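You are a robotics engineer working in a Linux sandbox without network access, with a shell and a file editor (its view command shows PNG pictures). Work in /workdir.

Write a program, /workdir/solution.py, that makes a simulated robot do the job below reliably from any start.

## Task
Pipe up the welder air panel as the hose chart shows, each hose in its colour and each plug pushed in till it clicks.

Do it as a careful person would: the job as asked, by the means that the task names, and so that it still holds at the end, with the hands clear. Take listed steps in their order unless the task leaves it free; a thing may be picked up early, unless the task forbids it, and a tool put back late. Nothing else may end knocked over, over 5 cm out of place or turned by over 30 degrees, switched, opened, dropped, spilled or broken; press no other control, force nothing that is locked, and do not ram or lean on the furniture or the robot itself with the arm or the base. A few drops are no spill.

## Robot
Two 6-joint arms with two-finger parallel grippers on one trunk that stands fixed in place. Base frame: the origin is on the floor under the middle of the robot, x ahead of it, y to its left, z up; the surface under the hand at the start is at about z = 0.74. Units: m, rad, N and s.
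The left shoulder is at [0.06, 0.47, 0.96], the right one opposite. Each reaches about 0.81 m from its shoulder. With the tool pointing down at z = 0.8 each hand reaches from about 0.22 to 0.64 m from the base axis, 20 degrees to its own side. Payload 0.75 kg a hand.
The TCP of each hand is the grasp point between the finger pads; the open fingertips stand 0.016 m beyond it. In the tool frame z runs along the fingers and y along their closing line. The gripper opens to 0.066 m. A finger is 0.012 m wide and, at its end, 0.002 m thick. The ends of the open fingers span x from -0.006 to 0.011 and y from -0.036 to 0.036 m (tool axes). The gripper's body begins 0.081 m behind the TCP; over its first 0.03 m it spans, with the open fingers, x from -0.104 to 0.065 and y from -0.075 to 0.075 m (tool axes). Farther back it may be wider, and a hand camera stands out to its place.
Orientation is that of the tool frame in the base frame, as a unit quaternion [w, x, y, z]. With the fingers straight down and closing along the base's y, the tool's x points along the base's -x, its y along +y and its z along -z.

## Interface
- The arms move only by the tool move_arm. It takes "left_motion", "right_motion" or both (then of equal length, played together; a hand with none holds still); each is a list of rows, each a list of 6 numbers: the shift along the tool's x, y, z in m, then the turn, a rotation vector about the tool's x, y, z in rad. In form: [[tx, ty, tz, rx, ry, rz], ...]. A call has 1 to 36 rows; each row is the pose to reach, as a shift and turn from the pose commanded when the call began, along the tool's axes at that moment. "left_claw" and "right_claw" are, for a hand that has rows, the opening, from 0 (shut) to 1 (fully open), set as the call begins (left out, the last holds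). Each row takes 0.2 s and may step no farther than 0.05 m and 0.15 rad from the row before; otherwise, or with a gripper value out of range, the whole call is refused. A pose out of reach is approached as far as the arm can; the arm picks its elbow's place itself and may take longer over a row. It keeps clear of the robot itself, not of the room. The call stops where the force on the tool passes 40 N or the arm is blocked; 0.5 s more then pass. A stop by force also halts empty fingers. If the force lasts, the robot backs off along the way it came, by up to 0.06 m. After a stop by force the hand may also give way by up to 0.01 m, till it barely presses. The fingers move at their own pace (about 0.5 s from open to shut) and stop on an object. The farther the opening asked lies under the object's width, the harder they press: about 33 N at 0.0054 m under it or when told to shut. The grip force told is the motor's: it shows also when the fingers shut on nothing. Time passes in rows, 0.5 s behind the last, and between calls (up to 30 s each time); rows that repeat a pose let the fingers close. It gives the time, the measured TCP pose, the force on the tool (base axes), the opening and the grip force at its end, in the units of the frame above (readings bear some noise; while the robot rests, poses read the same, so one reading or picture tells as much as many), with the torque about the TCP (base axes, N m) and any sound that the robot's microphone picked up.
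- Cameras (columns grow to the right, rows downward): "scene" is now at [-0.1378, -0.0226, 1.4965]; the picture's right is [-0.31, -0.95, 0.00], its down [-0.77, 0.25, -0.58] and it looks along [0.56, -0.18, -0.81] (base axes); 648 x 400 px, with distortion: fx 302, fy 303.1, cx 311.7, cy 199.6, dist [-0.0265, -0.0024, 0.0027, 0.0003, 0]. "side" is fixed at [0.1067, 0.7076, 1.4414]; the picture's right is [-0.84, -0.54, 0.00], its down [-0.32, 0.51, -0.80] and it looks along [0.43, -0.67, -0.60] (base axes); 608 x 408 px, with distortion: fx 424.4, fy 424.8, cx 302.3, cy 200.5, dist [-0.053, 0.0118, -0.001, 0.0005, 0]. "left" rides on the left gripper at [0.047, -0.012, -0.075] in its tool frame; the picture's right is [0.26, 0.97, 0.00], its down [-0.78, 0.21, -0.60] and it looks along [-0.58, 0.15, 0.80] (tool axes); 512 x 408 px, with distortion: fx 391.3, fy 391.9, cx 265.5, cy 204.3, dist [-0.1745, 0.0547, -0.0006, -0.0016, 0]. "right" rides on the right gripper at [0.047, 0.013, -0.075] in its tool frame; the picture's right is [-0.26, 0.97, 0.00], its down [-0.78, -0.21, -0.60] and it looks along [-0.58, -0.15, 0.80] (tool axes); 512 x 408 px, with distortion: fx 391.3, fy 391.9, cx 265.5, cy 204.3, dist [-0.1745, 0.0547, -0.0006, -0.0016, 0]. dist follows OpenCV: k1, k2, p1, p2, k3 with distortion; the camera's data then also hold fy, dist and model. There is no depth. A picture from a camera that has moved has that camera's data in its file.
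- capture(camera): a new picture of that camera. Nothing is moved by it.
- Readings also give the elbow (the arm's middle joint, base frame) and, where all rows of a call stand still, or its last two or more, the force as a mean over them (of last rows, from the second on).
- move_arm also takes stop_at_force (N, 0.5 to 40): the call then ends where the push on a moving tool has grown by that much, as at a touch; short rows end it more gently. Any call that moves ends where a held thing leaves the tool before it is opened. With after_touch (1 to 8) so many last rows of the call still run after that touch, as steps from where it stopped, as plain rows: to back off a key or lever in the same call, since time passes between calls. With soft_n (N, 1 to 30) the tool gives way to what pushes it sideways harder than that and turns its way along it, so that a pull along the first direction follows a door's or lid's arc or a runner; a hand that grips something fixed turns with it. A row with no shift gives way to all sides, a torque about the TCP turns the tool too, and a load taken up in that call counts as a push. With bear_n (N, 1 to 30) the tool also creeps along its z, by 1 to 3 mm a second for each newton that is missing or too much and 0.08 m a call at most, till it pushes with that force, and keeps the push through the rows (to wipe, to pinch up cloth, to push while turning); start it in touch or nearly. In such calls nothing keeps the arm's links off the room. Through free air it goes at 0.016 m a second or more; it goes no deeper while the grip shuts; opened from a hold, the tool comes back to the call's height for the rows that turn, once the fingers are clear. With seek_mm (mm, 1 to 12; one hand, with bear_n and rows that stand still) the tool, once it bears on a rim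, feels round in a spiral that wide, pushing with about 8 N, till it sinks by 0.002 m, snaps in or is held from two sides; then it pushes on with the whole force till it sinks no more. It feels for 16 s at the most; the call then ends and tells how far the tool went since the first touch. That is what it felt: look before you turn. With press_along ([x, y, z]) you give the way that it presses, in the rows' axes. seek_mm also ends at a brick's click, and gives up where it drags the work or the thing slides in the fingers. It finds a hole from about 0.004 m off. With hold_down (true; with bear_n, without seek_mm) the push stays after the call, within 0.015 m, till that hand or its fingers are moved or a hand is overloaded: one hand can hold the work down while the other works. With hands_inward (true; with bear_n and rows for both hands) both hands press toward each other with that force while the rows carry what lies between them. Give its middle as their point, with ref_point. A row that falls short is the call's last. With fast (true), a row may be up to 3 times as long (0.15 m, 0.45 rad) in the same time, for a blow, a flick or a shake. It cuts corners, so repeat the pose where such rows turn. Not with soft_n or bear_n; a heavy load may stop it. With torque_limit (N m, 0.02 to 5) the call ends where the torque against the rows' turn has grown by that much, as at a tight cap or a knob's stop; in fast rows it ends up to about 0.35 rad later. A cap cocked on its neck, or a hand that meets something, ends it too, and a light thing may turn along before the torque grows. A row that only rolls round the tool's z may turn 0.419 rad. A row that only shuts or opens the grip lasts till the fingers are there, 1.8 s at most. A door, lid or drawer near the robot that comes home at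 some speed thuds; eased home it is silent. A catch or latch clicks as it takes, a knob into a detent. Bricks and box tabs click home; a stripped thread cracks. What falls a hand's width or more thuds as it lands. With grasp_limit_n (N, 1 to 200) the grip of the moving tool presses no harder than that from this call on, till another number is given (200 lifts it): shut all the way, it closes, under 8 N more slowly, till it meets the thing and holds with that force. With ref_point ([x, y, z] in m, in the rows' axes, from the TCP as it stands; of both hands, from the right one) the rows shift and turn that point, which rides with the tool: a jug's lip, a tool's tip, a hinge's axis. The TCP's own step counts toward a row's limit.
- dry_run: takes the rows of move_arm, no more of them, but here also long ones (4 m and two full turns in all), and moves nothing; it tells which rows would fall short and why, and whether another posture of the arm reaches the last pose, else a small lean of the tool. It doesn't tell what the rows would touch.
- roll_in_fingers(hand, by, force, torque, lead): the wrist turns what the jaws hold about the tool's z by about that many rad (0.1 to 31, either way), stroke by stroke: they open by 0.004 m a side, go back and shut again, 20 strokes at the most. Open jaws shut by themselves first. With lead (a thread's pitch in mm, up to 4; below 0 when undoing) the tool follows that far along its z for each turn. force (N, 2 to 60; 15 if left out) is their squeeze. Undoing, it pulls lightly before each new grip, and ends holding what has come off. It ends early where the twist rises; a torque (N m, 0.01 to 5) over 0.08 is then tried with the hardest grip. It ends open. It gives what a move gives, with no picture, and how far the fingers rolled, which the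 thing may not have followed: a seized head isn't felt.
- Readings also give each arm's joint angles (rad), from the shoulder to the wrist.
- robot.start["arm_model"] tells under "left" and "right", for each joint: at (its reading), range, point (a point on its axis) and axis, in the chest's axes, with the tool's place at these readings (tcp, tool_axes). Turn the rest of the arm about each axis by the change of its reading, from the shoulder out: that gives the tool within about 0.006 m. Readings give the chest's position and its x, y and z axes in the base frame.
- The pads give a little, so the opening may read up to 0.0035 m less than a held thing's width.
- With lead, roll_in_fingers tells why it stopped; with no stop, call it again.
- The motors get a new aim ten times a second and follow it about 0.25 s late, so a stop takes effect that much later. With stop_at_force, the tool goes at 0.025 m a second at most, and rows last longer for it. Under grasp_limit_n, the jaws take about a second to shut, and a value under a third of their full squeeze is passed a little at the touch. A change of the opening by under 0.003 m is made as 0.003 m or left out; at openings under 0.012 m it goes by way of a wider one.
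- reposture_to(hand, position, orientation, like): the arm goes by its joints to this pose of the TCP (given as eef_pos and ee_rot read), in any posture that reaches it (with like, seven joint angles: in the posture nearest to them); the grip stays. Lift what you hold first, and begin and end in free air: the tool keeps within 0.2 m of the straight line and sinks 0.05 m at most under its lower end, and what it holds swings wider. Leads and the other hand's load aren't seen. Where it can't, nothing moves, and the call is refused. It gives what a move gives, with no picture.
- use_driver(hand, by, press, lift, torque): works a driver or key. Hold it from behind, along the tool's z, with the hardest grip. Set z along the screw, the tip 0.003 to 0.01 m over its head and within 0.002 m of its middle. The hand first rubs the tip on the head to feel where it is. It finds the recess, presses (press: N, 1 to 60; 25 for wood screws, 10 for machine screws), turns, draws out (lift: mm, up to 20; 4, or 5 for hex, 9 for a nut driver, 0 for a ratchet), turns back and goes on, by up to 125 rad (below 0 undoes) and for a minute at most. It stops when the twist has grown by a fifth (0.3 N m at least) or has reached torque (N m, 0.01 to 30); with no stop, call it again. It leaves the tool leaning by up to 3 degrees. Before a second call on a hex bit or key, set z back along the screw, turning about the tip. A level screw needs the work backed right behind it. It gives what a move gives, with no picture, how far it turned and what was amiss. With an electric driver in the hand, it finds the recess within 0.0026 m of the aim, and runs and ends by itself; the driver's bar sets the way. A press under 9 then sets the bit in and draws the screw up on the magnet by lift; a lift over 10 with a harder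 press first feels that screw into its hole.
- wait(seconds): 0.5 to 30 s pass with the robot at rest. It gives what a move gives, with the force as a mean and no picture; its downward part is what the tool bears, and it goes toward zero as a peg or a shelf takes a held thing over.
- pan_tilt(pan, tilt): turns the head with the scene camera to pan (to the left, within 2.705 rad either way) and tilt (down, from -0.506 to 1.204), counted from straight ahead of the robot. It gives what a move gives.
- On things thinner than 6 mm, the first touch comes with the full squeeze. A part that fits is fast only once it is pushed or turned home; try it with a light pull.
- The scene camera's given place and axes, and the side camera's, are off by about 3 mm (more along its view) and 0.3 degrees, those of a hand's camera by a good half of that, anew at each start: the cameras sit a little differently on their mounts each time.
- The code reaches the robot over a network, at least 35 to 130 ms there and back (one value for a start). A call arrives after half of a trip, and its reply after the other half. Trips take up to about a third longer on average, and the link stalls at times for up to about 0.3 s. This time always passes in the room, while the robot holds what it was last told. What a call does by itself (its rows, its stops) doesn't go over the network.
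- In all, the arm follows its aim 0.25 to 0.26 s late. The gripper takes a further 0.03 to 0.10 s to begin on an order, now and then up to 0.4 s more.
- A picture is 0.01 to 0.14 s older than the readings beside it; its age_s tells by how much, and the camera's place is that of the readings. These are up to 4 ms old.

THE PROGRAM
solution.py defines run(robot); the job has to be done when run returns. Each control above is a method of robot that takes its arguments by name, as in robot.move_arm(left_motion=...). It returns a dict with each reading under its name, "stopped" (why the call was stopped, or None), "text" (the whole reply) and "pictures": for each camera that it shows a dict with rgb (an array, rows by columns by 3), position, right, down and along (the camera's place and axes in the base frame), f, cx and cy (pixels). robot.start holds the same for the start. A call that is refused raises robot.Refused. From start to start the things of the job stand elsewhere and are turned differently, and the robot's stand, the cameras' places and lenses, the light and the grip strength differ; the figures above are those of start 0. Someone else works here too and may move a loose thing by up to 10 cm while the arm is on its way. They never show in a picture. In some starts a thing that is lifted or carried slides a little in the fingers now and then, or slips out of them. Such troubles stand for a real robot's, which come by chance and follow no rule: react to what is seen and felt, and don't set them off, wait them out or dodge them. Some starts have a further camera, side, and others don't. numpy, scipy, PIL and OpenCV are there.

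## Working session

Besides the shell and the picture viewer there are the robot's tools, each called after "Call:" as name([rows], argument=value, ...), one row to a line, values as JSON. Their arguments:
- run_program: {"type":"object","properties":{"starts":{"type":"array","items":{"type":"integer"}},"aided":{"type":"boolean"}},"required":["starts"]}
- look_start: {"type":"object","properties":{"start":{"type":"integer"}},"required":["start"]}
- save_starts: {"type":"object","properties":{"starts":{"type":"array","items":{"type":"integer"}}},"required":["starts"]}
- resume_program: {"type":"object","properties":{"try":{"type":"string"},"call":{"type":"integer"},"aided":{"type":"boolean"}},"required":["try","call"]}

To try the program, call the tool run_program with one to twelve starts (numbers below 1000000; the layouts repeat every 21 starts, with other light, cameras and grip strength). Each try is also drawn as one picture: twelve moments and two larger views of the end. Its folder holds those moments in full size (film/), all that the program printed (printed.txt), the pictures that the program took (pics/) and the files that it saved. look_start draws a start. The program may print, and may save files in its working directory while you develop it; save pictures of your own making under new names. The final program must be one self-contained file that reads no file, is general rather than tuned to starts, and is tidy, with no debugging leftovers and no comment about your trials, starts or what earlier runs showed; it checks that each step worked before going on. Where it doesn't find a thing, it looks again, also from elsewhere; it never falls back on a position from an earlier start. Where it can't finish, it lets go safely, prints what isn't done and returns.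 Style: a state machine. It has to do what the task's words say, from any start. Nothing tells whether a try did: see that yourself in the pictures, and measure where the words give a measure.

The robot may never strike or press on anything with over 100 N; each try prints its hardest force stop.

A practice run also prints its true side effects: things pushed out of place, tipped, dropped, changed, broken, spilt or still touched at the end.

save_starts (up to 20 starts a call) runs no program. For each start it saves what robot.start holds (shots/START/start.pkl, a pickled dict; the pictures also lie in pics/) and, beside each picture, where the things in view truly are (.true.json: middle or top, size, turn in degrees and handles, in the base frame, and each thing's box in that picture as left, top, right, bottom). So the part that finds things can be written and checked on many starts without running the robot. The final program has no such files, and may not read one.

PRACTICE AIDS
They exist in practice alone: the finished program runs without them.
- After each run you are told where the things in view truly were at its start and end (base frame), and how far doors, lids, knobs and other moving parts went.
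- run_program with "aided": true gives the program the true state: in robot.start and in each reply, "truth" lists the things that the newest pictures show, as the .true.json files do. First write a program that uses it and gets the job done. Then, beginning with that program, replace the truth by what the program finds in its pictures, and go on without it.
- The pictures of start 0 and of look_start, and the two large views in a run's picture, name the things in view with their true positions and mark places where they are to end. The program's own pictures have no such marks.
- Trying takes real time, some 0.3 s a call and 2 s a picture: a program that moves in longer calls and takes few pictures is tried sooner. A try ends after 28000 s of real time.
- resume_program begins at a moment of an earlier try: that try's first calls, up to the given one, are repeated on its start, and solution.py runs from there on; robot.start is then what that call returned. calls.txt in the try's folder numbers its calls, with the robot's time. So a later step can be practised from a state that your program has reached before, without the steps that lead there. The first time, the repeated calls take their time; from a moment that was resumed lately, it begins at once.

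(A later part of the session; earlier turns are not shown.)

```bash
cd /workdir; cat src/e_job.py
```

```text
# ---------------------------------------------------------------- the job

class State(enum.Enum):
    READ = enum.auto()
    SURVEY = enum.auto()
    CHOOSE = enum.auto()
    FIND = enum.auto()
    SEEK = enum.auto()
    PEER = enum.auto()
    PLAN = enum.auto()
    APPROACH = enum.auto()
    GRASP = enum.auto()
    CARRY = enum.auto()
    ALIGN = enum.auto()
    INSERT = enum.auto()
    PUSH = enum.auto()
    RELEASE = enum.auto()
    RECALL = enum.auto()
    UNPLUG = enum.auto()
    RELAY = enum.auto()
    DRAG = enum.auto()
    SET_DOWN = enum.auto()
    RECOVER = enum.auto()
    INSPECT = enum.auto()
    FINISH = enum.auto()
    DONE = enum.auto()


class Job:
    """The state machine: each state is a method that gives the next state."""

    MOST_TROUBLES = 150
    # Where the tip is aimed, as (left, up) from the hole's middle, after so many misses.
    AIMS = MM * np.array([[0, 0], [0, 0], [0, 1.2], [0, -1.2]])
    # The forces of the pushes on a plug's latch, with the first hold and with later ones, and of the pulls on it.
    PUSHES, PULLS = ((24, 32, 41), (27, 37, 48)), (14, 22, 30, 38, 46, 54)
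    # Where a plug is sought, as (ahead, left) of where it was thought to be.
    SEARCH = ((0, 0), (-0.03, 0.05), (-0.03, -0.05), (-0.13, 0), (-0.11, 0.14), (-0.11, -0.14),
              (0.02, 0.16), (0.02, -0.16), (-0.06, 0.28), (-0.06, -0.28))

    def __init__(self, robot):
        self.robot = robot
        self.arms = [Arm(robot, hand) for hand in HANDS]
        self.calibration = self.arm = self.end = self.step = self.way = self.lead = self.haul = None
        self.ends, self.views, self.roll, self.misses = [], [], 0.0, 0
        self.chance = np.random.default_rng(0)

    def run(self):
        state, troubles = State.READ, 0
        while state is not State.DONE:
            try:
                state = getattr(self, state.name.lower())()
            except (Trouble, self.robot.Refused) as trouble:
                print(f"{state.name.lower()}, {self.end or 'panel'}: {trouble}")
                troubles += 1
                if state is State.FINISH:
                    state = State.DONE
                elif state is State.READ or troubles > self.MOST_TROUBLES:
                    state = State.FINISH
                else:
                    state = State.CHOOSE if state is State.RECOVER else State.RECOVER

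    # ---- what is known

    @property
    def panel(self):
        return self.calibration.panel

    @property
    def carried(self):
        return self.arm.held.moved(self.arm.tool)

    def seated_plugs(self):
        return [self.panel.seated(end.colour, end.port) for end in self.ends if end.seated]

    def obstacles(self):
        """The panel and the plugs that the hand has to keep clear of while it works on the present end."""
        rows = [panel_balls(self.panel)] + [plug_balls(plug, True) for plug in self.seated_plugs()]
        return np.vstack(rows + [plug_balls(end.plug, False) for end in self.ends
                                 if not (end.seated or end.lost or end is self.end)])

    def others(self):
        """One end of each hose but the present one."""
        return [end for end in self.ends if end.port < end.partner.port and self.end not in (end, end.partner)]

    def strands(self):
        """The hoses around the present plug, as obstacles: those from the ports, and loose ones of other colours."""
        plug, middle = self.end.plug, self.end.plug.at(-0.04)
        colours = {end.colour for end in self.others() if not (end.seated and end.partner.seated)
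                   and gaps(middle[None], [course(end.plug, end.partner.plug)])[0] < 0.15}
        rows = [hovering_balls(trace_hose(self.views, seated, 0.17)) for seated in self.seated_plugs()
                if abs((seated.seam - middle) @ self.panel.left) < 0.19]
        return np.vstack(rows + [balls(find_strands(self.views, self.panel, plug.seam, colours - {plug.colour}), 0.0, 0.2)])

    def strays(self):
        """Where the last picture shows the present hose to the panel's sides, well away from all others."""
        courses = [course(end.plug, end.partner.plug) for end in self.others()]
        spots = find_stray(self.views[-1], self.end.colour, self.panel) if self.views else np.empty((0, 4))
        return spots[cdist(spots[:, :2], np.vstack(courses)[:, :2]).min(1) > 0.06]

    def look(self):
        self.views = self.views[-5:] + [self.arm.look(self.seated_plugs())]
        return self.views[-1]

    def note(self, view, colours=COLOURS):
        """Matches the plugs in a picture to the ends that are not yet seated."""
        panel = self.panel
        for colour in colours:
            ends = []
            for end in (end for end in self.ends if end.colour == colour and not end.seated):
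                plug = find_in_port(view, colour, panel, end.port) if end.tried else None
                if plug is not None:
                    end.see(plug)
                    end.seated = end.pushes > 1 and panel.depth(plug, end.port) > SEATED_DEPTH - 1.8 * MM
                elif not end.tried or end.port in view.rings or end.looks > 2:
                    if end.port in view.rings:
                        end.tried, end.recalled, end.pushes = False, False, 0
                    ends.append(end)
            plugs = find_plugs(view, colour, panel, [end.plug for end in ends if end.fresh]) if ends else []
            if plugs:
                gains = np.array([[plug.score - 0.45 - np.sum((plug.seam - end.expected.seam) ** 2) / (0.6 if end.lost else 0.06)
                                   for end in ends] for plug in plugs]).clip(0)
                for row, column in zip(*linear_sum_assignment(gains, maximize=True)):
                    if gains[row, column] > 0:
                        ends[column].see(plugs[row])

    def pick(self, grasps):
        """Settles on the best of these grasps; after setbacks it shuns what was tried, and leaves more to chance."""
        costs = [grasp.cost + (grasp.arm is not self.arm) + 7 * self.end.repeats(grasp) for grasp in grasps]
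        self.way = grasps[np.argmin(costs + min(self.end.snags, 4) * self.chance.random(len(grasps)))]
        return self.way

    def tip_error(self):
        """Where the held plug's tip is from its port, as (inward, left, up)."""
        panel = self.panel
        return panel.local(self.carried.at(TIP)) - panel.local(panel.ports[self.end.port])

    def glide(self, depth):
        """Where the tip should be from its port at this depth.

        It comes in on a slope, from above and from the robot's middle, so that no joint has to turn back.
        """
        slope = 0.22 * max(-depth - 3 * MM, 0)
        return np.append(depth, self.AIMS[self.misses] + [-self.arm.side * slope, slope])

    def glide_pose(self, depth):
        tool = port_pose(self.panel, self.end.port, self.arm.held, 0, self.roll)
        return shifted(tool, self.panel.frame[:3, :3] @ self.glide(depth))

    def drawn_back(self):
        """The tool's pose with the held plug just off the bench and clear of the plugs in the ports."""
        tip = self.carried.at(TIP)
        back = max(self.panel.local(tip)[0] + 0.045, 0)
        return shifted(self.arm.tool, max(REST_Z + 5 * MM - tip[2], 0) * UP - back * self.panel.inward)

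    def check_hold(self):
        """Looks at the held plug and its port, and makes sure that the plug can be set in as it is held."""
        if abs(self.arm.gap - GRIP_GAP) > 2 * MM:
            raise Trouble("the plug has slipped from the fingers")
        self.look()
        held = self.arm.held
        along, _, rise = (held.at(GRIP_STATION) - GRIP) @ held.axes()
        pitch = np.arctan2(held.axis[2], -held.axis[0]) - self.way.tilt
        if held.score < 0.42 or rise < -4.5 * MM or abs(along) > 15 * MM or abs(pitch) > 0.35:
            raise Trouble("the plug sits badly in the fingers")

    # ---- moves

    def reach(self, goal, branch=1, opening=None):
        """Takes the empty hand to a pose high over the hoses; from beside the panel it first comes straight back."""
        if self.arm.astray:
            self.arm.jump(self.arm.joints)
        ahead = self.panel.local(self.arm.tool[:3, 3])[0]
        if ahead > 0:
            self.arm.move([shifted(self.arm.tool, -(ahead + 0.05) * self.panel.inward)])
        if self.arm.branch != branch:
            self.arm.jump(self.arm.solve(goal, branch))
        self.arm.travel([goal], opening=opening)

    def use(self, arm):
        """Makes this the working arm, with the other one out of its way."""
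        if self.arm not in (None, arm):
            self.reach(park_pose(self.arm))
        self.arm = arm

    def overlook(self, point, distance, arms, yaw=0.0):
        """Brings the camera of one of these arms over a point; tells whether one gets there."""
        options = [(*view_pose(arm, point, distance, yaw), arm) for arm in arms]
        cost, goal, arm = min(options, key=lambda option: option[0] + 3 * (option[2] is not self.arm))
        if cost < np.inf:
            self.use(arm)
            self.reach(goal, opening=FULL_OPENING)
        return cost < np.inf

    def glance(self, point):
        """Looks at a point of the bench for the present end, each time from another side."""
        end, point = self.end, np.append(np.clip(point[0], 0.33, self.panel.middle[0] - 0.03), point[1:])
        yaw = (0, 0.5, -0.5)[end.looks % 3] + self.chance.uniform(-0.2, 0.2) * bool(end.snags)
        end.looks += 1
        if self.overlook(point, 0.27, self.arms, yaw):
            self.note(self.look())

    def creep(self, depth):
        """Takes the held plug's tip a short step along its glide, making up for most of its error."""
        error = self.tip_error()
        shift = self.panel.frame[:3, :3] @ (self.glide(depth) - error + 0.25 * (error - self.glide(error[0])))
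        if self.arm.slide(shifted(self.arm.tool, shift), self.arm.lead)["stopped"]:
            raise Trouble("the plug was stopped on its way to the port")

    def press(self, origin, depth, force, pulse=False):
        """Aims the held plug this far along the port's axis from origin, and with this force beyond that."""
        arm, inward = self.arm, self.panel.inward
        arm.slide(shifted(origin, depth * inward), self.lead + arm.give(force * inward, arm.held.at(TIP)), pulse)
        if not arm.clicked and self.tip_error()[0] > SEATED_DEPTH + 7 * MM:
            raise Trouble("the plug gives way in the fingers")

    def mouth_pose(self):
        """The tool's pose, as it is turned now, with the held plug's tip in the port's mouth."""
        return shifted(self.arm.tool, self.panel.frame[:3, :3] @ (self.glide(0) - self.tip_error()))

    def let_go(self):
        """Opens the fingers, and draws the hand out along them and up. A plug that has clicked is seated."""
        arm, end = self.arm, self.end
        arm.grip(max(GRIP_OPENING - 3 * MM, arm.gap + 4 * MM))
        if arm.clicked and arm.held is not None:
            end.seated, end.plug = True, self.panel.seated(end.colour, end.port)
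        arm.held = None
        if arm.astray:
            arm.jump(arm.joints)
        clear = backed(arm.tool, np.clip((CARRY_Z - arm.tool[2, 3]) / -arm.tool[2, 2], 0.01, 0.08))
        arm.travel([clear, raised(arm, clear, max(0.88, clear[2, 3]), arm.branch)], step=0.022)

    # ---- states

    def read(self):
        """Finds the panel and reads the chart with the head's camera."""
        for arm in self.arms:
            arm.jump(arm.solve(park_pose(arm), 1))
        for pan, tilt in ((0.0, 0.78), (-0.1, 0.68), (0.1, 0.6), (0.0, 0.86)):
            self.robot.pan_tilt(pan=pan, tilt=tilt)
            view = View(self.robot.capture(camera="scene")["pictures"]["scene"])
            panel = find_panel(view)
            chart = None if panel is None else read_chart(view, Panel(*panel))
            if chart:
                break
        else:
            raise Trouble("the panel or its chart was not found")
        self.calibration = Calibration(panel)
        for arm in self.arms:
            arm.calibration = self.calibration
        for colour, ports in chart:
            first, second = (End(colour, port, self.panel) for port in ports)
            first.partner, second.partner = second, first
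            self.ends += [first, second]
        return State.SURVEY

    def survey(self):
        """Looks over the hoses and the ports with both hands."""
        for arm, sideways in itertools.product(self.arms[::-1], (0.36, 0.2, 0.05)):
            if self.overlook(place(self.panel.frame, (-0.12, arm.side * sideways, -PORT_HEIGHT)), 0.3, [arm]):
                self.note(self.look())
        self.views = []
        return State.CHOOSE

    def choose(self):
        """Picks the next end: that of a hose that is begun, else the first of the best plan."""
        ends = [end for end in self.ends if end.waiting]
        begun = [end for end in ends if end.tried or not end.partner.waiting]
        self.end = self.step = None
        if max(arm.clock for arm in self.arms) > TIME_ALLOWED:
            return State.FINISH
        if not ends:
            return State.INSPECT
        if begun:
            self.end = min(begun, key=lambda end: not end.tried)
        else:
            self.step = Planner(self.ends, self.panel, self.arms).next_step()
            self.end = end = self.step.end
            if self.step.port == end.partner.port:
                end.port, end.partner.port = end.partner.port, end.port
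        return State.PLAN if self.end.fresh and self.end.looks else State.FIND

    def find(self):
        """Looks for the plug where it is thought to be, then farther and farther around, until it is seen well."""
        end, spot = self.end, self.end.expected.at(-0.04)
        end.fresh = False
        for count, shift in enumerate(self.SEARCH):
            end.lost = end.lost or count > 2
            self.glance(spot + np.append(shift, 0))
            if end.seated or end.fresh and end.plug.score > 0.68 - 0.08 * count:
                return State.CHOOSE
            if not end.partner.seated and np.any(self.panel.local(self.strays()[:, :3])[:, 0] > 0.02):
                break
        return State.RECALL if end.partner.seated else State.SEEK

    def seek(self):
        """Looks to the panel's sides for a hose that has rolled there, and picks a way to fetch it."""
        end, panel, self.step = self.end, self.panel, None
        arms = self.arms if panel.local(end.expected.seam)[1] > 0 else self.arms[::-1]
        for arm, ahead in itertools.product(arms, (-0.12, 0.05)):
            point = place(panel.frame, (ahead, arm.side * 0.53, -PORT_HEIGHT))
            if not self.overlook(point, 0.3, [arm], self.chance.uniform(-0.3, 0.3)):
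                continue
            self.note(self.look())
            if end.fresh:
                return State.CHOOSE
            spots = self.strays()
            if len(spots) and self.pick(plan_fetches(arm, end.colour, spots, panel, self.obstacles())).cost < 30:
                ahead, sideways, _ = panel.local(spots[:, :3]).T
                self.haul = np.maximum([ahead.min() + 0.24, 0.58 - np.abs(sideways).max()], 0) * [-1, arm.side]
                return State.APPROACH
        raise Trouble("the plug was not found")

    def peer(self):
        """Takes a further look at a plug that is hard to get at, to see how the hoses around it run."""
        end, before = self.end, self.end.plug
        self.glance(before.at(-0.06))
        if end.plug.score < before.score:
            end.plug = before
        return State.CHOOSE if end.seated else State.PLAN

    def plan(self):
        """Picks the way to take the plug, or its hose if that is to be laid elsewhere."""
        end, step, obstacles = self.end, self.step, np.vstack([self.obstacles(), self.strands()])
        if step is None or step.port is not None:
            grasps = plan_grasps(self.arms, end.plug, self.panel, end.port, obstacles, end.restless)
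        else:
            grasps = plan_leashes(step.arm, end.plug, trace_hose(self.views, end.plug, 0.11), obstacles)
        way = self.pick(grasps)
        if way.cost > 9 and end.looks < 2:
            return State.PEER
        if end.partner.seated and not end.tried and way.cost > 13 + 4 * (end.restarts - end.snags):
            return State.RECALL
        if way.cost == np.inf or not end.partner.seated and way.cost > 15 + 3 * end.setbacks:
            raise Trouble("there is no room for the fingers")
        return State.APPROACH

    def approach(self):
        """Brings the hand close and measures the plug from there."""
        end, way = self.end, self.way
        self.use(way.arm)
        arm, near = way.arm, backed(way.pose(), 0.04)
        high = raised(arm, backed(near, 0.03), near[2, 3] + 0.075, way.branch)
        if arm.astray or arm.branch != way.branch or np.linalg.norm((arm.tool - near)[:2, 3]) > 0.15:
            self.reach(raised(arm, high, high[2, 3] + 0.03, way.branch), way.branch)
        arm.travel([high, backed(near, 0.02), near], opening=way.opening + 12 * MM * (not way.leash))
        before, view = end.plug, self.look()
        self.note(view, [end.colour])
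        if end.seated:
            return State.RELEASE
        gone = end.plug is before and not (way.leash or end.tried)
        shift = np.inf if gone else np.linalg.norm(end.plug.seam - before.seam)
        if shift > (25 if end.restless else 8) * MM or end.plug.axis @ before.axis < 0.97:
            end.restless, end.fresh = end.partner.seated, shift < 25 * MM
            end.set_back()
            arm.travel([high])
            return State.CHOOSE
        self.way = way._replace(target=centred(view, way.target, (6 if self.step else 20) * MM) if way.leash else end.plug)
        return State.GRASP

    def grasp(self):
        """Goes down along the fingers and closes them on the plug's sleeve, or on its hose."""
        arm, way, goal = self.arm, self.way, self.way.pose()
        self.views, arm.clicked = [], False
        for end in self.ends:
            end.fresh, end.looks = False, 0
        self.end.attempts.append(way.target.at(GRIP_STATION))
        coming, touching = way.way_in()
        arm.travel(coming, step=0.016, opening=way.opening)
        arm.feel(touching)
        if (goal - arm.tool)[:3, 3] @ goal[:3, 2] > 7 * MM:
            raise Trouble("the fingers were held up")
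        arm.grip(0)
        if not (MM < arm.gap < 7.5 * MM if way.leash else abs(arm.gap - GRIP_GAP) < 0.8 * MM):
            raise Trouble(f"the fingers closed to {arm.gap / MM:.1f} mm")
        held = way.target.moved(np.linalg.inv(goal if way.on_bench else arm.tool))
        axis = unit(held.axis * [1, 0, 1])
        arm.held = Plug(held.colour, held.at(GRIP_STATION) * [1, 0, 1] + (way.leash - GRIP_STATION) * axis, axis)
        self.roll, self.misses = way.roll, 0
        if way.leash:
            return State.RELAY if self.step else State.DRAG
        if self.end.recalled:
            return State.UNPLUG
        depth = self.panel.depth(way.target, self.end.port)
        if depth > 6 * MM and self.end.setbacks % 4 < 3:
            arm.move([shifted(arm.tool, 1.5 * MM * self.panel.inward)])
            return State.INSERT
        return State.ALIGN if depth > 0 else State.CARRY

    def carry(self):
        """Draws the plug clear, lifts it over the hoses and brings it in front of its port."""
        arm, end, panel = self.arm, self.end, self.panel
        cost, self.roll = plan_insertion(arm, arm.branch, arm.held, panel, end.port, self.obstacles())
        if cost > 12 + 3 * end.setbacks:
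            return State.SET_DOWN
        clear, ready = self.drawn_back(), self.glide_pose(-0.028)
        over = shifted(ready, (CARRY_Z - panel.middle[2]) * UP - 0.012 * panel.inward)
        if self.step is not None:
            end.partner.plug = self.step.landing
        arm.travel([clear, shifted(clear, (CARRY_Z - place(clear, arm.held.seam)[2]) * UP), over, ready], step=0.024)
        self.check_hold()
        return State.ALIGN

    def align(self):
        """Runs the plug's tip up to the hole, steered by a picture that shows both."""
        self.arm.travel([self.glide_pose(-0.032), self.glide_pose(-0.018)], step=0.012)
        for depth in (-13, -9):
            self.creep(depth * MM)
        self.check_hold()
        for depth in (-6, -3.5, -1):
            self.creep(depth * MM)
        return State.INSERT

    def insert(self):
        """Feels the tip into the hole, in short steps and with little force."""
        self.end.tried, self.lead = True, self.arm.lead
        origin, depth, force = self.mouth_pose(), self.tip_error()[0], 0
        while depth < 6.5 * MM and force <= (6 if depth < 3 * MM else 12):
            self.press(origin, depth + 3 * MM, force)
            before, depth = depth, self.tip_error()[0]
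            force += 3 * (depth - before < 2 * MM)
        if self.arm.clicked:
            return State.RELEASE
        if depth >= 6.5 * MM:
            return State.PUSH
        if self.misses + 1 == len(self.AIMS):
            raise Trouble("the plug did not find its hole")
        self.misses += 1
        self.arm.move([self.arm.tool])
        return State.ALIGN

    def push(self):
        """Pushes the plug home, harder each time, until it clicks; one that gives no click is taken anew."""
        arm, end, origin = self.arm, self.end, self.mouth_pose()
        for force in self.PUSHES[end.pushes > 0]:
            self.press(origin, SEATED_DEPTH - 2 * MM, force, pulse=True)
            if arm.clicked:
                return State.RELEASE
        end.plug, end.pushes = self.panel.seated(end.colour, end.port), end.pushes + 1
        end.set_back()
        return State.RELEASE

    def release(self):
        """Stops pushing and lets go."""
        self.arm.move([self.arm.tool])
        self.let_go()
        return State.CHOOSE

    def recall(self):
        """Gives up a second plug that cannot be got at: the first is to come out, so that the hose is laid anew."""
        end, first = self.end, self.end.partner
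        end.set_back()
        end.snags, end.restarts, end.restless = 0, end.restarts + 1, False
        if end.waiting and first.setbacks < PATIENCE // 2:
            end.tangled = True
            first.seated, first.fresh, first.tried, first.recalled, first.pushes = False, False, True, True, 0
        return State.CHOOSE

    def unplug(self):
        """Pulls the plug straight out of its port, harder each time."""
        arm, end = self.arm, self.end
        arm.move([shifted(arm.tool, -1.5 * MM * self.panel.inward)])
        origin, self.lead, end.recalled = arm.tool, arm.lead, False
        for force in self.PULLS:
            self.press(origin, -4 * MM, -force)
            if self.tip_error()[0] < SEATED_DEPTH - 8 * MM:
                break
        else:
            raise Trouble("the plug does not come out")
        arm.travel([self.drawn_back()], step=0.012)
        return State.SET_DOWN

    def relay(self):
        """Lifts the hose clear of the bench and lays it down in its new lane."""
        arm, end, step = self.arm, self.end, self.step
        path = relay_path(arm, self.panel, step.goal, step.landing)
        for each in (end, end.partner):
            each.relays, each.snags, each.tangled = each.relays + 1, 0, False
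        arm.travel(path[:3], step=0.025)
        end.plug, end.partner.plug = step.goal, step.landing
        arm.move(path[3:], step=0.02)
        self.let_go()
        self.step = None
        return State.FIND

    def drag(self):
        """Draws a stray hose outward, clear of the panel's end, and back to where its plugs can be taken."""
        arm, end, panel = self.arm, self.end, self.panel
        back, outward = self.haul[:, None] * [panel.inward, panel.left]
        goal, lifted = self.carried.moved(pose(position=back + outward)), shifted(arm.tool, 0.02 * UP)
        for each in (end, end.partner):
            each.plug, each.lost = lying(panel, end.colour, -0.1, arm.side * 0.48), True
        end.set_back()
        arm.move([lifted, shifted(lifted, outward)] + [holding(laying(arm, goal), goal, lift) for lift in (0.02, 3 * MM)], step=0.02)
        self.let_go()
        return State.FIND

    def set_down(self):
        """Lays the held plug on the bench: on a free place if its hose was begun, else in the lane that it came from."""
        arm, end, panel = self.arm, self.end, self.panel
        end.set_back()
        if end.partner.seated or panel.depth(self.way.target, end.port) > 0:
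            end.plug = plan_rest(arm, end, panel, self.arms, self.others(), self.obstacles(), self.chance)
        else:
            forward = max(-0.1 - panel.local(self.way.target.seam)[0], 0)
            end.plug = self.way.target.moved(pose(position=forward * panel.inward))
        clear, goal = self.drawn_back(), holding(arm.held, end.plug, 3 * MM)
        overhead = [shifted(tool, max(CARRY_Z - tool[2, 3], 0) * UP) for tool in (clear, goal)]
        arm.move([clear, *overhead, goal], step=0.02)
        end.tried = False
        self.let_go()
        return State.CHOOSE

    def recover(self):
        """After a setback: lays down what is still held, unless it sticks in its port, and clears the hand."""
        arm, end = self.arm, self.end
        if arm.held is not None and not arm.clicked:
            end.plug = self.carried
            if arm.gap > 2 * MM and not 4.5 * MM < self.panel.depth(end.plug, end.port) < SEATED_DEPTH + 8 * MM:
                with contextlib.suppress(Trouble, self.robot.Refused):
                    return self.set_down()
        if end is not None:
            end.set_back()
            end.fresh = False
        if arm.held is not None or arm.tool[2, 3] < 0.86:
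            self.let_go()
        return State.CHOOSE

    def inspect(self):
        """Looks along the ports; where one is empty or its plug is not home, that end is taken up again."""
        for ports in np.split(np.arange(len(self.panel.ports)), 4)[::self.arm.side]:
            doubts = [end for end in self.ends if end.seated and end.port in ports and end.doubts < 2]
            for yaw in (0, 0.3, -0.3):
                if doubts and self.overlook(np.mean([end.plug.seam for end in doubts], axis=0), 0.22, self.arms, yaw):
                    view = self.look()
                    view.open = view.bare
                    plugs = [find_in_port(view, end.colour, self.panel, end.port) for end in doubts]
                    doubts = [end for end, plug in zip(doubts, plugs)
                              if plug is None or self.panel.depth(plug, end.port) < SEATED_DEPTH - 2.6 * MM]
            for end in doubts:
                end.seated, end.fresh, end.tried, end.pushes, end.doubts = False, False, True, 2, end.doubts + 1
                end.set_back()
        self.views = []
        return State.CHOOSE if any(end.waiting for end in self.ends) else State.FINISH

    def finish(self):
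        """Tells what is left undone, and parks the hand."""
        for end in self.ends:
            if not end.seated:
                print(f"Not done: the {end} is not plugged in.")
        if not self.ends:
            print("Not done: no hose is plugged in.")
        if self.arm is not None:
            if self.arm.tool[2, 3] < 0.86 or self.arm.held is not None:
                self.let_go()
            self.reach(park_pose(self.arm), opening=FULL_OPENING)
        return State.DONE


def run(robot):
    Job(robot).run()
```

```bash
cd /workdir; cat src/d_plan.py
```

```text
# ---------------------------------------------------------------- planning a grasp

# The point of a plug's axis by which it is held, and where that lies in tool axes.
GRIP_STATION, GRIP = -7 * MM, np.array([2 * MM, 0, 12.4 * MM])
# The fingers' opening around a plug that rolls about, one that lies still, one in a tight spot, and a hose there.
WIDE_OPENING, GRIP_OPENING, TIGHT_OPENING, HOSE_OPENING = 44 * MM, 27 * MM, 21 * MM, 17 * MM
# What the opening reads when the fingers press on a sleeve.
GRIP_GAP = 14.5 * MM
# The height of a plug's axis as it is carried over the others.
CARRY_Z = TABLE_Z + 85 * MM
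RIGID = 2.0


def hold(axis, tilt, roll=0.0):
    """The tool's axes over a thing that points along axis, the fingers leaning forward by tilt."""
    return upright(axis) @ turn([roll, 0, 0]) @ turn([0, -tilt, 0]) @ np.diag([-1.0, 1, -1])


def backed(tool, distance):
    return shifted(tool, -distance * tool[:3, 2])


def grip_pose(plug, tilt, roll=0.0, skew=0.0):
    axes = turn(UP * skew) @ hold(plug.axis, tilt, roll)
    return pose(axes, plug.at(GRIP_STATION) - axes @ GRIP)


def port_pose(panel, port, held, depth, roll):
    """The tool's pose that has the held plug on the port's axis, its tip this deep inside."""
    axes = panel.frame[:3, :3] @ turn([roll, 0, 0]) @ held.axes().T
    return pose(axes, panel.ports[port] + depth * panel.inward - axes @ held.at(TIP))


def park_pose(arm):
    return pose(hold(AHEAD, 0), (0.30, 0.47 * arm.side, 0.97))


def raised(arm, tool, height, branch):
    """The tool's pose at this height, its wrist drawn toward the shoulder as far as the arm's reach demands."""
    high = shifted(tool, (height - tool[2, 3]) * UP)
    away = unit((high[:3, 3] - arm.chain.shoulder) * [1, 1, 0])
    options = [pose(turn(lean * np.cross(away, UP)) @ high[:3, :3], high[:3, 3] - 0.25 * lean * away)
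               for lean in np.arange(0, 0.55, 0.06)]
    costs = [strain(arm, [option], branch) + 2 * index for index, option in enumerate(options)]
    return options[np.argmin(costs)] if min(costs) < np.inf else tool


def view_pose(arm, point, distance, yaw=0.0):
    """An easy pose from which the hand's camera sees a point from this distance, after what it costs."""
    sight = place(arm.mount, distance * unit(np.array([0, -0.16, 1])))
    options = []
    for tilt, roll in itertools.product((-0.2, 0, 0.2), np.linspace(-0.45, 0.45, 7)):
        axes = hold(heading(yaw), tilt, roll)
        tool = pose(axes, point - axes @ sight)
        options.append((strain(arm, [tool], 1) + (tilt / 0.2) ** 2 + (roll / 0.3) ** 2, tool))
    return min(options, key=lambda option: option[0])


def strain(arm, tools, branch):
    """How awkward the worst of these poses is for the arm."""
    worst = 0.0
    for tool in tools:
        joints = arm.solve(tool, branch)
        if joints is None:
            return np.inf
        excess = [(0.5 - abs(joints[4])) / 0.12, (1.15 - joints[2]) / 0.22, (abs(joints[3]) - 1.7) / 0.4,
                  (abs(joints[5]) - 2.4) / 0.3, (joints[1] - 1.05) / 0.08, (joints[2] - 2.6) / 0.15,
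                  (tool[2, 3] < 0.87) * (0.25 - backed(tool, 0.1)[0, 3]) / 0.01, (0.24 - tool[0, 3]) / 0.01]
        worst = max(worst, np.sum(np.maximum(excess, 0) ** 2))
    return worst


def balls(points, radius, weight):
    """Obstacles as rows of (x, y, z, radius, how bad a touch is)."""
    return np.column_stack([points, np.tile([radius, weight], (len(points), 1))])


def panel_balls(panel):
    profile = [(0, -0.03), (0, -0.015), (0, 0), (0, 0.015), (0, 0.03), (0, 0.048), (0.008, 0.065), (0.008, 0.083),
               (0.008, 0.1), (0.03, 0.1), (0.06, 0.1), (0.13, 0.15), (0.13, 0.2), (0.13, 0.25)]
    points = [(x, y, z) for x, z in profile for y in np.arange(-0.385, 0.386, 0.007)]
    points += itertools.product(np.arange(0.01, PANEL_DEPTH, 0.01), (-0.39, 0.39), np.arange(-0.045, 0.1, 0.015))
    return balls(place(panel.frame, points), 0.0, RIGID)


def plug_balls(plug, seated):
    body = balls([plug.at(along * MM) for along in (-15, -8, 0, 8)], PLUG_RADIUS, RIGID if seated else 0.8)
    lengths = np.arange(-24, -85, -6) * MM
    strand = plug.seam + lengths[:, None] * plug.axis
    strand[:, 2] = np.maximum(strand[:, 2] - 5 * (lengths - BOOT_END) ** 2, TABLE_Z + 3 * MM)
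    nipple = balls([plug.at(along * MM) for along in (18, 25)], 3.5 * MM, 0.8)
    return np.vstack([body, nipple, balls(strand, 3.5 * MM, 0.25)])


def hovering_balls(strand):
    """The traced hose of a seated plug, which gives way the more, the farther it is from the boot."""
    rows = balls(strand[:, :3], HOSE_RADIUS, 0)
    rows[:, 4] = np.interp(np.arange(1, len(rows) + 1) * HOSE_STEP, (0.025, 0.05, 0.08), (1.9, 1, 0.3))
    return rows


def crowding(tool, opening, obstacles):
    """How badly the gripper meets the obstacles, or catches them, when it closes on a plug from this opening."""
    x, y, z = ((obstacles[:, :3] - tool[:3, 3]) @ tool[:3, :3]).T
    y, rise = np.abs(y) - opening / 2, np.clip((17 * MM - z) / (67 * MM), 0, 1.5)
    edgewise = np.max([-3 * MM - 19 * MM * rise - x, x - 7 * MM - 13 * MM * rise, z - 17 * MM], axis=0)
    fingers = np.maximum(edgewise, y - 1.5 * MM - 28.5 * MM * rise)
    body = np.max([-0.104 - x, x - 0.065, y + opening / 2 - 0.075, z + 0.081], axis=0)
    clearance = np.minimum(fingers, body) - obstacles[:, 3]
    if np.any((clearance < 0.5 * MM) & (obstacles[:, 4] >= RIGID)):
        return np.inf
    caught = np.maximum(edgewise, y) < 2 * MM + np.minimum(obstacles[:, 3], HOSE_RADIUS)
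    touches = obstacles[:, 4] * (np.clip(4 * MM - clearance, 0, 9 * MM) / (2.5 * MM)) ** 2
    return np.max(touches, initial=0) + min(caught @ np.where(obstacles[:, 3] > 0, 12, 4), 28)


def plan_insertion(arm, branch, held, panel, port, obstacles):
    """The best roll about the port's axis with which to push the held plug in, after its cost."""
    options = []
    for roll in np.linspace(-0.48, 0.48, 9):
        ready, home = (port_pose(panel, port, held, depth, roll) for depth in (-0.03, SEATED_DEPTH))
        cost = strain(arm, [ready, home, backed(home, 0.04)], branch) + (roll / 0.25) ** 2
        options.append((cost + crowding(home, TIGHT_OPENING, obstacles) if cost < np.inf else cost, roll))
    return min(options)


class Grasp(typing.NamedTuple):
    """A way to take a plug; skew turns the fingers from its heading, and they turn it along as they close.

    With a leash, the fingers take the hose that far behind the sleeve, as if a plug lay there.
    """

    cost: float
    arm: Arm
    branch: int
    tilt: float
    roll: float
    skew: float
    opening: float
    target: Plug
    leash: float = 0.0

    @property
    def on_bench(self):
        return bool(self.target.at(GRIP_STATION)[2] < REST_Z + (14 if self.leash else 6) * MM)

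    def pose(self):
        """The tool's pose; on the bench, the fingertips go down to just over it."""
        tool = grip_pose(self.target, self.tilt, self.roll, self.skew)
        if not self.on_bench:
            return shifted(tool, -11 * MM * UP) if self.leash else tool
        tips = [place(tool, (FINGER + [0, self.opening / 2, 0]) * [1, side, 1])[:, 2].min() for side in (-1, 1)]
        return shifted(tool, (TABLE_Z + 1.2 * MM - min(tips)) * UP)

    def way_in(self):
        """The poses by which the fingers come close, and those through which they then feel for the bench.

        In a tight spot they come down behind the sleeve and slide forward, so that they cannot land on a plug.
        """
        tool, touching = self.pose(), (4, 1.5, -0.5) + (-2.5, -4) * self.on_bench
        if self.on_bench and not self.leash and self.opening < GRIP_OPENING:
            coming = [shifted(tool, MM * (up * UP - back * self.target.axis)) for back, up in ((44, 21), (22, 10), (6, 6))]
        else:
            coming, touching = [backed(tool, 0.025), backed(tool, 0.015)], (8,) + touching
        return coming, [backed(tool, back * MM) for back in touching]

    def costed(self, obstacles):
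        """The same, with the cost of the arm's posture and of what is in the way."""
        tool = self.pose()
        cost = self.cost + crowding(tool, self.opening, obstacles)
        if cost < np.inf:
            cost += strain(self.arm, [tool, backed(tool, 0.04), shifted(tool, 0.07 * UP)], self.branch)
        return self._replace(cost=cost)


def plan_grasps(arms, plug, panel, port, obstacles, restless):
    """The ways to take the plug, each costed together with pushing it into its port."""
    lying = plug.seam[2] < TABLE_Z + 3 * PLUG_RADIUS
    rolls = np.linspace(-1, 1, 5) * (0.12 if lying else 0.48)
    skews = (0,) if panel.depth(plug, port) > 0 else (0, -0.2, 0.2, -0.4, 0.4, -0.6, 0.6)
    openings = {WIDE_OPENING: 0, GRIP_OPENING: 3, TIGHT_OPENING: 5} if restless else {GRIP_OPENING: 0, TIGHT_OPENING: 1.5}
    nearby = obstacles[np.linalg.norm(obstacles[:, :2] - plug.seam[:2], axis=1) < 0.2]
    grasps = []
    for arm, branch, tilt in itertools.product(arms, (1, -1), np.arange(0.25, 0.86, 0.1)):
        held = plug.moved(np.linalg.inv(grip_pose(plug, tilt)))
        cost = min(plan_insertion(arm, branch, held, panel, port, obstacles)[0], 14)
        cost += ((tilt - 0.58) / 0.17) ** 2 + (branch < 0)
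        for roll, skew, opening in itertools.product(rolls, skews, openings):
            extra = (roll / rolls[-1]) ** 2 + (skew / 0.17) ** 2 + openings[opening]
            grasps.append(Grasp(cost + extra, arm, branch, tilt, roll, skew, opening + 0.025 * abs(skew), plug).costed(nearby))
    return grasps


def leashes(arm, colour, spot, cost, leash, openings, obstacles):
    """The ways to take a hose at a spot, given as point and heading; the openings come in the order of their liking."""
    axis = heading(spot[3])
    target = Plug(colour, spot[:3] + (PLUG_RADIUS - HOSE_RADIUS) * UP - GRIP_STATION * axis, axis)
    nearby = obstacles[np.linalg.norm(obstacles[:, :2] - spot[:2], axis=1) < 0.3]
    return [Grasp(cost + (tilt / 0.3) ** 2 + (skew / 0.3) ** 2 + 1.5 * rank, arm, 1, tilt, 0.0, skew,
                  opening + 0.012 * abs(skew), target, leash).costed(nearby)
            for tilt, skew, (rank, opening) in itertools.product((0, 0.25, 0.5), (0, -0.4, 0.4), enumerate(openings))]


def plan_leashes(arm, plug, strand, obstacles):
    """The ways to take the traced hose behind a plug, where it shows well."""
    grasps = []
    for index in range(3, len(strand)):
        along = index * HOSE_STEP
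        doubt = np.interp(strand[index - 2:index + 1, 4].mean(), (0.2, 0.45), (20, 0))
        doubt += np.interp(strand[:index, 4].mean(), (0.2, 0.45), (10, 0)) + ((along - RELAY_LEASH) / 0.04) ** 2
        grasps += leashes(arm, plug.colour, strand[index - 1], doubt, along + GRIP_STATION - BOOT_END,
                          (GRIP_OPENING, HOSE_OPENING), obstacles)
    return grasps


def plan_fetches(arm, colour, spots, panel, obstacles):
    """The ways to take a stray hose at these spots, best where it is near the robot and far from the panel."""
    ahead, sideways, _ = panel.local(spots[:, :3]).T
    costs = (ahead - np.abs(sideways) / 2) / 0.015
    return [grasp for spot, cost in zip(spots, costs - costs.min()) for flip in (0, np.pi) for grasp in
            leashes(arm, colour, spot + [0, 0, 0, flip], cost, MM, (WIDE_OPENING, GRIP_OPENING, HOSE_OPENING), obstacles)]


def centred(view, target, reach):
    """A leash's target, moved sideways by up to reach onto the hose as a close picture shows it."""
    axes, shifts = upright(target.axis), np.arange(-reach, reach + MM / 2, MM)
    points = target.at(GRIP_STATION) - (PLUG_RADIUS - HOSE_RADIUS) * UP + shifts[:, None] * axes[:, 1]
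    yaws = np.full(len(shifts), np.arctan2(axes[1, 0], axes[0, 0]))
    shown = np.mean([ridge([view], target.colour, points + along * MM * axes[:, 0], yaws) for along in (-4, 0, 4)], axis=0)
    shown = ndimage.gaussian_filter1d(shown, 1.2, mode="nearest") - (0.4 * shifts / reach) ** 2
    return target.moved(pose(position=shifts[shown.argmax()] * axes[:, 1]))


def holding(held, plug, lift):
    """The tool's pose that has the held plug this far over the place of another."""
    axes = upright(plug.axis) @ held.axes().T
    return pose(axes, plug.seam + lift * UP - axes @ held.seam)


def laying(arm, plug):
    """The hold with which to lay a leashed plug down here: the present one, or with upright fingers if that is easier."""
    axes = hold(AHEAD, 0).T @ arm.held.axes().T
    holds = (arm.held, arm.held.moved(pose(axes, GRIP - axes @ GRIP)))
    return min(holds, key=lambda held: strain(arm, [holding(held, plug, 0)], arm.branch))


def relay_path(arm, panel, goal, landing):
    """The poses that lift a hose clear of the bench, and lay it down with its plugs at goal and landing.

    The other plug hangs below and comes down first; the hand then draws back and aside.
    """
    plug, (back, lane, _) = arm.held.moved(arm.tool), panel.local(goal.seam)
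    side = np.sign((landing.seam - goal.seam) @ panel.left)
    spots = [Plug(plug.colour, plug.seam - (panel.local(plug.seam)[0] + 0.1) * panel.inward, plug.axis)]
    spots += [lying(panel, plug.colour, back + ahead, lane + side * aside)
              for ahead, aside in ((0.07, 0.08), (0.08, 0.08), (0.06, 0.05), (0.03, 0.005), (0, 0))]
    held = laying(arm, goal)
    tools = [holding(held, spot, lift) for spot, lift in zip(spots, (0.27, 0.27, 0.175, 0.125, 0.065, 5 * MM))]
    return [shifted(arm.tool, 0.04 * UP)] + [raised(arm, tool, tool[2, 3], arm.branch) for tool in tools[:3]] + tools[3:]


# ---------------------------------------------------------------- planning the order

# The lanes in which a hose may be laid out of the way, how far from the panel its plugs then lie,
# and how far behind the boot it is best held for that.
LANES, LANE_DISTANCE, RELAY_LEASH = np.arange(-0.5, 0.51, 0.04), 0.14, 0.08


class End:
    """One end of a hose: the port that it is meant for, and what is known of its plug.

    It is fresh while nothing was moved since it was seen, and tried while it may stick in its port.
    It is restless once it was seen to roll about, tangled once it was given up until its hose is laid anew,
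    and recalled while it is to be pulled out of its port again for that.
    Snags are the setbacks since its hose was last laid anew, and attempts the points at which it was grasped.
    """

    def __init__(self, colour, port, panel):
        self.colour, self.port, self.partner = colour, port, None
        self.plug = lying(panel, colour, -0.12, Panel.SIDEWAYS[port])
        self.seated = self.fresh = self.tried = self.restless = self.tangled = self.recalled = False
        self.setbacks = self.snags = self.relays = self.restarts = self.pushes = self.doubts = self.looks = 0
        self.lost, self.attempts = True, []

    def __str__(self):
        return f"{self.colour} plug for port {self.port + 1}"

    def see(self, plug):
        self.plug, self.lost, self.fresh = plug, False, True

    def set_back(self):
        self.setbacks, self.snags = self.setbacks + 1, self.snags + 1

    def repeats(self, grasp):
        """How often it was grasped at about this point before."""
        point = grasp.target.at(GRIP_STATION)
        return sum(max(1 - np.linalg.norm(point - attempt) / 0.04, 0) for attempt in self.attempts)

    @property
    def expected(self):
        """Where to look for its plug: a lost one lies near the hose's other plug."""
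        return self.partner.plug if self.lost and not self.partner.lost else self.plug

    @property
    def waiting(self):
        return not self.seated and self.setbacks <= PATIENCE


class Step(typing.NamedTuple):
    """How to begin a loose hose: this end's plug goes into a port or, without one, to a goal on the bench.

    The hose's other plug is expected to come to lie at landing.
    """

    end: End
    port: typing.Optional[int]
    goal: Plug
    landing: Plug
    arm: typing.Optional[Arm] = None


def lying(panel, colour, ahead, sideways, yaw=0.0):
    """A plug on the bench, placed in the panel's frame."""
    return Plug(colour, np.append(place(panel.frame, (ahead, sideways, 0))[:2], REST_Z), turn(UP * yaw) @ panel.inward)


def trailing(panel, colour, port, spread, least=0.0):
    """How a hose's loose plug lies when it is this far to the left of the port that holds the other one."""
    distance = np.interp(abs(spread), (0.075, 0.135, 0.18), (0.028, 0.075, 0.15))
    yaw = np.sign(spread) * np.interp(abs(spread), (0.045, 0.1, 0.135, 0.18), (0, 0.52, 0.78, 1.2))
    return lying(panel, colour, -max(distance, least), Panel.SIDEWAYS[port] + spread, yaw)


def course(first, second):
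    """Points of the bench over which the hose with these two plugs runs."""
    share = np.linspace(0, 1, 48)[:, None]
    weights = np.hstack([(1 - share) ** 3, 3 * (1 - share) ** 2 * share, 3 * (1 - share) * share ** 2, share ** 3])
    curves = [weights @ [first.seam, first.at(-leg), second.at(-leg), second.seam] for leg in np.arange(0.05, 0.3, 0.02)]
    curve = min(curves, key=lambda points: abs(np.linalg.norm(np.diff(points, axis=0), axis=1).sum() - HOSE_LENGTH))
    return np.vstack([first.at(TIP), first.at(BARREL_END), curve, second.at(BARREL_END), second.at(TIP)])


def gaps(points, courses):
    """How near each course comes to these points, as seen from above."""
    return cdist(points[:, :2], np.vstack(courses)[:, :2]).min(0).reshape(len(courses), -1).min(1)


def closeness(points, courses, reach):
    """For each course, from 0 to 1, how near it comes to these points."""
    return np.clip(1 - gaps(points, courses) / reach, 0, 1) ** 2


def body(plug):
    return np.linspace(plug.at(SLEEVE_END), plug.at(TIP), 6)


def postures(arms, plug, rolls=(0.08,)):
    """The strain of holding the plug, for each of the arms' usual ways to do so, with the best of these rolls."""
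    return np.array([min(strain(arm, [grip_pose(plug, tilt, -arm.side * roll)], branch) + (roll / 0.3) ** 2 for roll in rolls)
                     + (branch < 0) for arm in arms for tilt in (0.4, 0.6, 0.8) for branch in (1, -1)])


def port_postures(arms, panel, port):
    return postures(arms, panel.seated(None, port), (-0.3, 0, 0.24, 0.48))


def leash_strain(arm, plug, lifts):
    """The strain of holding the hose behind a plug at these heights."""
    tools = [grip_pose(plug.moved(pose(position=(BOOT_END - length) * plug.axis)), tilt)
             for length in (0.045, RELAY_LEASH) for tilt in (0, 0.35)]
    return min(strain(arm, [shifted(tool, lift * UP) for lift in lifts], 1) for tool in tools)


def stretch(first, second):
    """How awkward it is to bring a plug from one place to another, from the postures at both."""
    return min(np.maximum(first, second).min(), 25)


class Planner:
    """Plans the order of the loose hoses, and which of them are first laid into another lane.

    A piped hose hovers over the bench, so no plug may come to be taken from under or close beside one.
    Each hose has a lie: its present one, or a lane. A choice names the lie of every loose hose.
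    """

    def __init__(self, ends, panel, arms):
        self.panel, self.arms = panel, arms
        hoses = [(end, end.partner) for end in ends if end.port < end.partner.port]
        self.hoses = [hose for hose in hoses if all(end.waiting for end in hose)]
        self.lies = [[end.plug for end in hose] for hose in self.hoses]
        self.lies += [[lying(panel, None, -LANE_DISTANCE, lane + side * 0.012) for side in (1, -1)] for lane in LANES]
        begun = [hose for hose in hoses if hose not in self.hoses]
        piped = [[panel.seated(end.colour, end.port) for end in hose] for hose in self.hoses]
        piped += [[end.plug for end in hose] for hose in begun]
        self.taken = np.array([[-1, -1]] * len(self.lies) + [[end.port for end in hose] for hose in self.hoses + begun])
        self.courses = [course(*plugs) for plugs in self.lies + piped]
        self.hovers = np.arange(len(self.courses)) >= len(self.lies)
        self.fixed = np.arange(len(self.lies) + len(self.hoses), len(self.courses))
        self.overlaps = np.array([closeness(points, self.courses, 0.04) for points in self.courses])
        self.in_port = [port_postures(arms, panel, port) for port in range(len(panel.ports))]
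        self.in_lie = [[postures(arms, plug) for plug in lie] for lie in self.lies]
        self.on_leash = [[{arm: leash_strain(arm, plug, (0, 0.04 if plug.colour else 0.15)) for arm in arms} for plug in lie]
                         for lie in self.lies]
        for name in ("trailing", "at_foot", "routes", "relay", "order"):
            setattr(self, name, functools.cache(getattr(self, name)))

    def trailing(self, port, spread):
        plug = trailing(self.panel, None, port, spread)
        return plug, postures(self.arms, plug), closeness(body(plug), self.courses, 0.085)

    def at_foot(self, port, side):
        """For each course, the share of the panel's foot to this side of a port at which it bars the fingers."""
        plugs = [lying(self.panel, None, -0.045, Panel.SIDEWAYS[port] + side * spread) for spread in (0.03, 0.06, 0.09, 0.12)]
        return np.mean([np.interp(gaps(body(plug), self.courses), (0.028, 0.048), (1, 0)) for plug in plugs], axis=0)

    def side(self, lie, first):
        """To which side of this one of its plugs the other one lies: 1 for left, -1 for right."""
        plug, other = self.lies[lie][first], self.lies[lie][1 - first]
        return 1 if (other.seam - plug.seam) @ upright(plug.axis)[:, 1] > 0 else -1

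    def routes(self, index, lie):
        """The ways to begin a hose from a lie: steps, their own costs, and what each other course adds to them.

        The other plug slides forward in its lane, or rolls on to the panel's foot. If its port is on the
        far side of the first, the legs will cross, so the ports in between should be piped by then.
        """
        steps, costs, tables, panel = [], [], [], self.panel
        ports = sorted(end.port for end in self.hoses[index])
        inside = np.any((self.taken > ports[0]) & (self.taken < ports[1]), axis=1)
        for (first, end), (port, other_port) in itertools.product(enumerate(self.hoses[index]), (ports, ports[::-1])):
            plug, other, side = self.lies[lie][first], self.lies[lie][1 - first], self.side(lie, first)
            apart, crossed = side * (other.seam - panel.ports[port]) @ panel.left, side * (other_port - port) > 0
            landing, on_landing, beside = self.trailing(port, side * np.interp(apart, (0, 0.2), (0.04, 0.13)).round(2))
            steps.append(Step(end, port, panel.seated(end.colour, port), Plug(end.colour, landing.seam, landing.axis)))
            cramped = np.clip(2 - np.linalg.norm(plug.seam - other.seam) / 0.017, 0, 1)
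            remote = np.interp(panel.local(np.array([plug.seam, other.seam]))[:, 0].min(), (-0.27, -0.21), (18, 0))
            costs.append(stretch(self.in_lie[lie][first], self.in_port[port])
                         + stretch(on_landing, self.in_port[other_port])
                         + np.interp(apart, (-0.05, 0.025, 0.06, 0.12, 0.25, 0.5), (16, 7, 3, 0, 0, 10))
                         + crossed * (1.5 + 8 * inside.sum()) + cramped + remote
                         + (lie == index) * (3 * end.snags + 2 * end.lost + 20 * (end.tangled or end.partner.tangled)))
            sweep = np.linspace(other.seam, landing.seam, 12)
            tables.append(closeness(body(plug), self.courses, 0.055) * np.where(self.hovers, 18, 5)
                          + beside * np.where(self.hovers, 14, 3)
                          + self.at_foot(port, side) * np.where(self.hovers, 9, 0.5)
                          + closeness(sweep, self.courses, 0.03) * np.where(self.hovers, 4, 2)
                          + self.overlaps[lie] * np.where(self.hovers, 2, 1) - 8 * crossed * inside)
        return steps, np.array(costs), np.array(tables)

    def relay(self, index, lie):
        """The best way to lay a hose into a lane, after its cost."""
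        options = []
        for (first, end), arm in itertools.product(enumerate(self.hoses[index]), self.arms):
            second = int(self.side(index, first) > 0)
            goal, landing = (Plug(end.colour, self.lies[lie][k].seam, self.panel.inward) for k in (second, 1 - second))
            cost = 3 + 4 * end.relays + 0.5 * end.snags + 4 * end.tangled + np.linalg.norm(goal.seam - end.plug.seam) / 0.3
            cost += self.on_leash[index][first][arm] + self.on_leash[lie][second][arm]
            options.append((cost, Step(end, None, goal, landing, arm)))
        return min(options, key=lambda option: option[0])

    def order(self, choice):
        """The cost of a choice with the best order of piping, and the step that this order begins with."""
        count = len(choice)
        each, subsets = np.arange(count), np.arange(2 ** count)
        done, costs = subsets >> each[:, None] & 1, []
        for index, lie in enumerate(choice):
            _, own, table = self.routes(index, lie)
            others = (each != index)[:, None]
            cost = table[:, choice] @ (others * (1 - done)) + table[:, len(self.lies) + each] @ (others * done)
            costs.append(np.where(done[index], np.inf, cost + (own + table[:, self.fixed].sum(1))[:, None]))
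        costs, rest = np.array(costs), np.zeros(len(subsets))
        for _ in each:
            totals = costs + 0.99 * rest[subsets | 1 << each[:, None]][:, None]
            rest = np.append(totals.min((0, 1))[:-1], 0)
        index, first = np.unravel_index(totals[..., 0].argmin(), totals.shape[:2])

        moved = each != choice
        final, present = (self.overlaps[np.ix_(choice, lies)] * (1 - np.eye(count)) for lies in (choice, each))
        clashes = final[moved].sum() + np.minimum(present, present.T)[moved].sum()
        relays = sum(self.relay(index, choice[index])[0] for index in each[moved])
        return rest[0] + relays + 5 * clashes, self.routes(index, choice[index])[0][first]

    def next_step(self):
        """Searches the choices, with one relay more each round, and gives the first step of the best."""
        count = len(self.hoses)
        best = tuple(range(count))
        beam = [best]
        for _ in range(min(count, 5)):
            wider = {choice[:index] + (lie,) + choice[index + 1:] for choice in beam for index in range(count)
                     for lie in range(count, len(self.lies)) if self.relay(index, lie)[0] < 30}
            beam = sorted(sorted(wider), key=lambda choice: self.order(choice)[0])[:10]
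            best = min([best] + beam, key=lambda choice: self.order(choice)[0])
        moved = [index for index in range(count) if best[index] != index]
        if not moved:
            return self.order(best)[1]
        index = min(moved, key=lambda index: np.delete(self.overlaps[best[index], :count], index).sum())
        return self.relay(index, best[index])[1]


def plan_rest(arm, end, panel, arms, others, obstacles, chance):
    """A free place on the bench for the held plug.

    With the hose's other plug in its port, it rolls back to the panel's foot the less, the farther it is swung aside.
    """
    home = port_postures(arms, panel, end.port)
    courses = [course(other.plug, other.partner.plug) for other in others]
    weights = [16 if other.seated or other.partner.seated else 5 for other in others]
    options = []
    for spread, least in itertools.product(np.arange(-0.18, 0.19, 0.01), (0.07, 0.1, 0.13)):
        if end.partner.seated:
            plug = trailing(panel, end.colour, end.partner.port, spread, least)
            cost = np.interp(abs(spread), (0, 0.05, 0.11, 0.16), (14, 6, 3, 0))
        else:
            plug = lying(panel, end.colour, -least, Panel.SIDEWAYS[end.port] + spread / 2)
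            cost = (0.13 - least) / 0.015
        tool = holding(arm.held, plug, 2 * MM)
        cost += strain(arm, [tool, shifted(tool, 0.07 * UP)], arm.branch) + min(crowding(tool, 0.035, obstacles), 60)
        cost += stretch(postures(arms, plug), home) + closeness(body(plug), courses, 0.07) @ weights
        cost += abs((tool - arm.tool)[1, 3]) / 0.06 + min(end.setbacks, 3) * chance.random()
        options.append((cost, plug))
    return min(options, key=lambda option: option[0])[1]
```

```bash
cd /workdir; for s in 108 110 111; do echo "=== $s"; cat runs/022_start$s/printed.txt | grep -v '^\s*$' | cut -c1-140 | head -70; ls runs/022_start$s; done
```

```text
=== 108
NOT seated 14 setbacks 50 clock 2100 real 2714 
calls.txt
film
film.png
log.pkl
pics
printed.txt
solution.py
trace.txt
views.pkl
=== 110
NOT seated 14 setbacks 54 clock 2124 real 2609 
calls.txt
film
film.png
log.pkl
pics
printed.txt
solution.py
trace.txt
views.pkl
=== 111
NOT seated 6 setbacks 46 clock 2108 real 3128 
calls.txt
film
film.png
log.pkl
pics
printed.txt
solution.py
trace.txt
views.pkl
```

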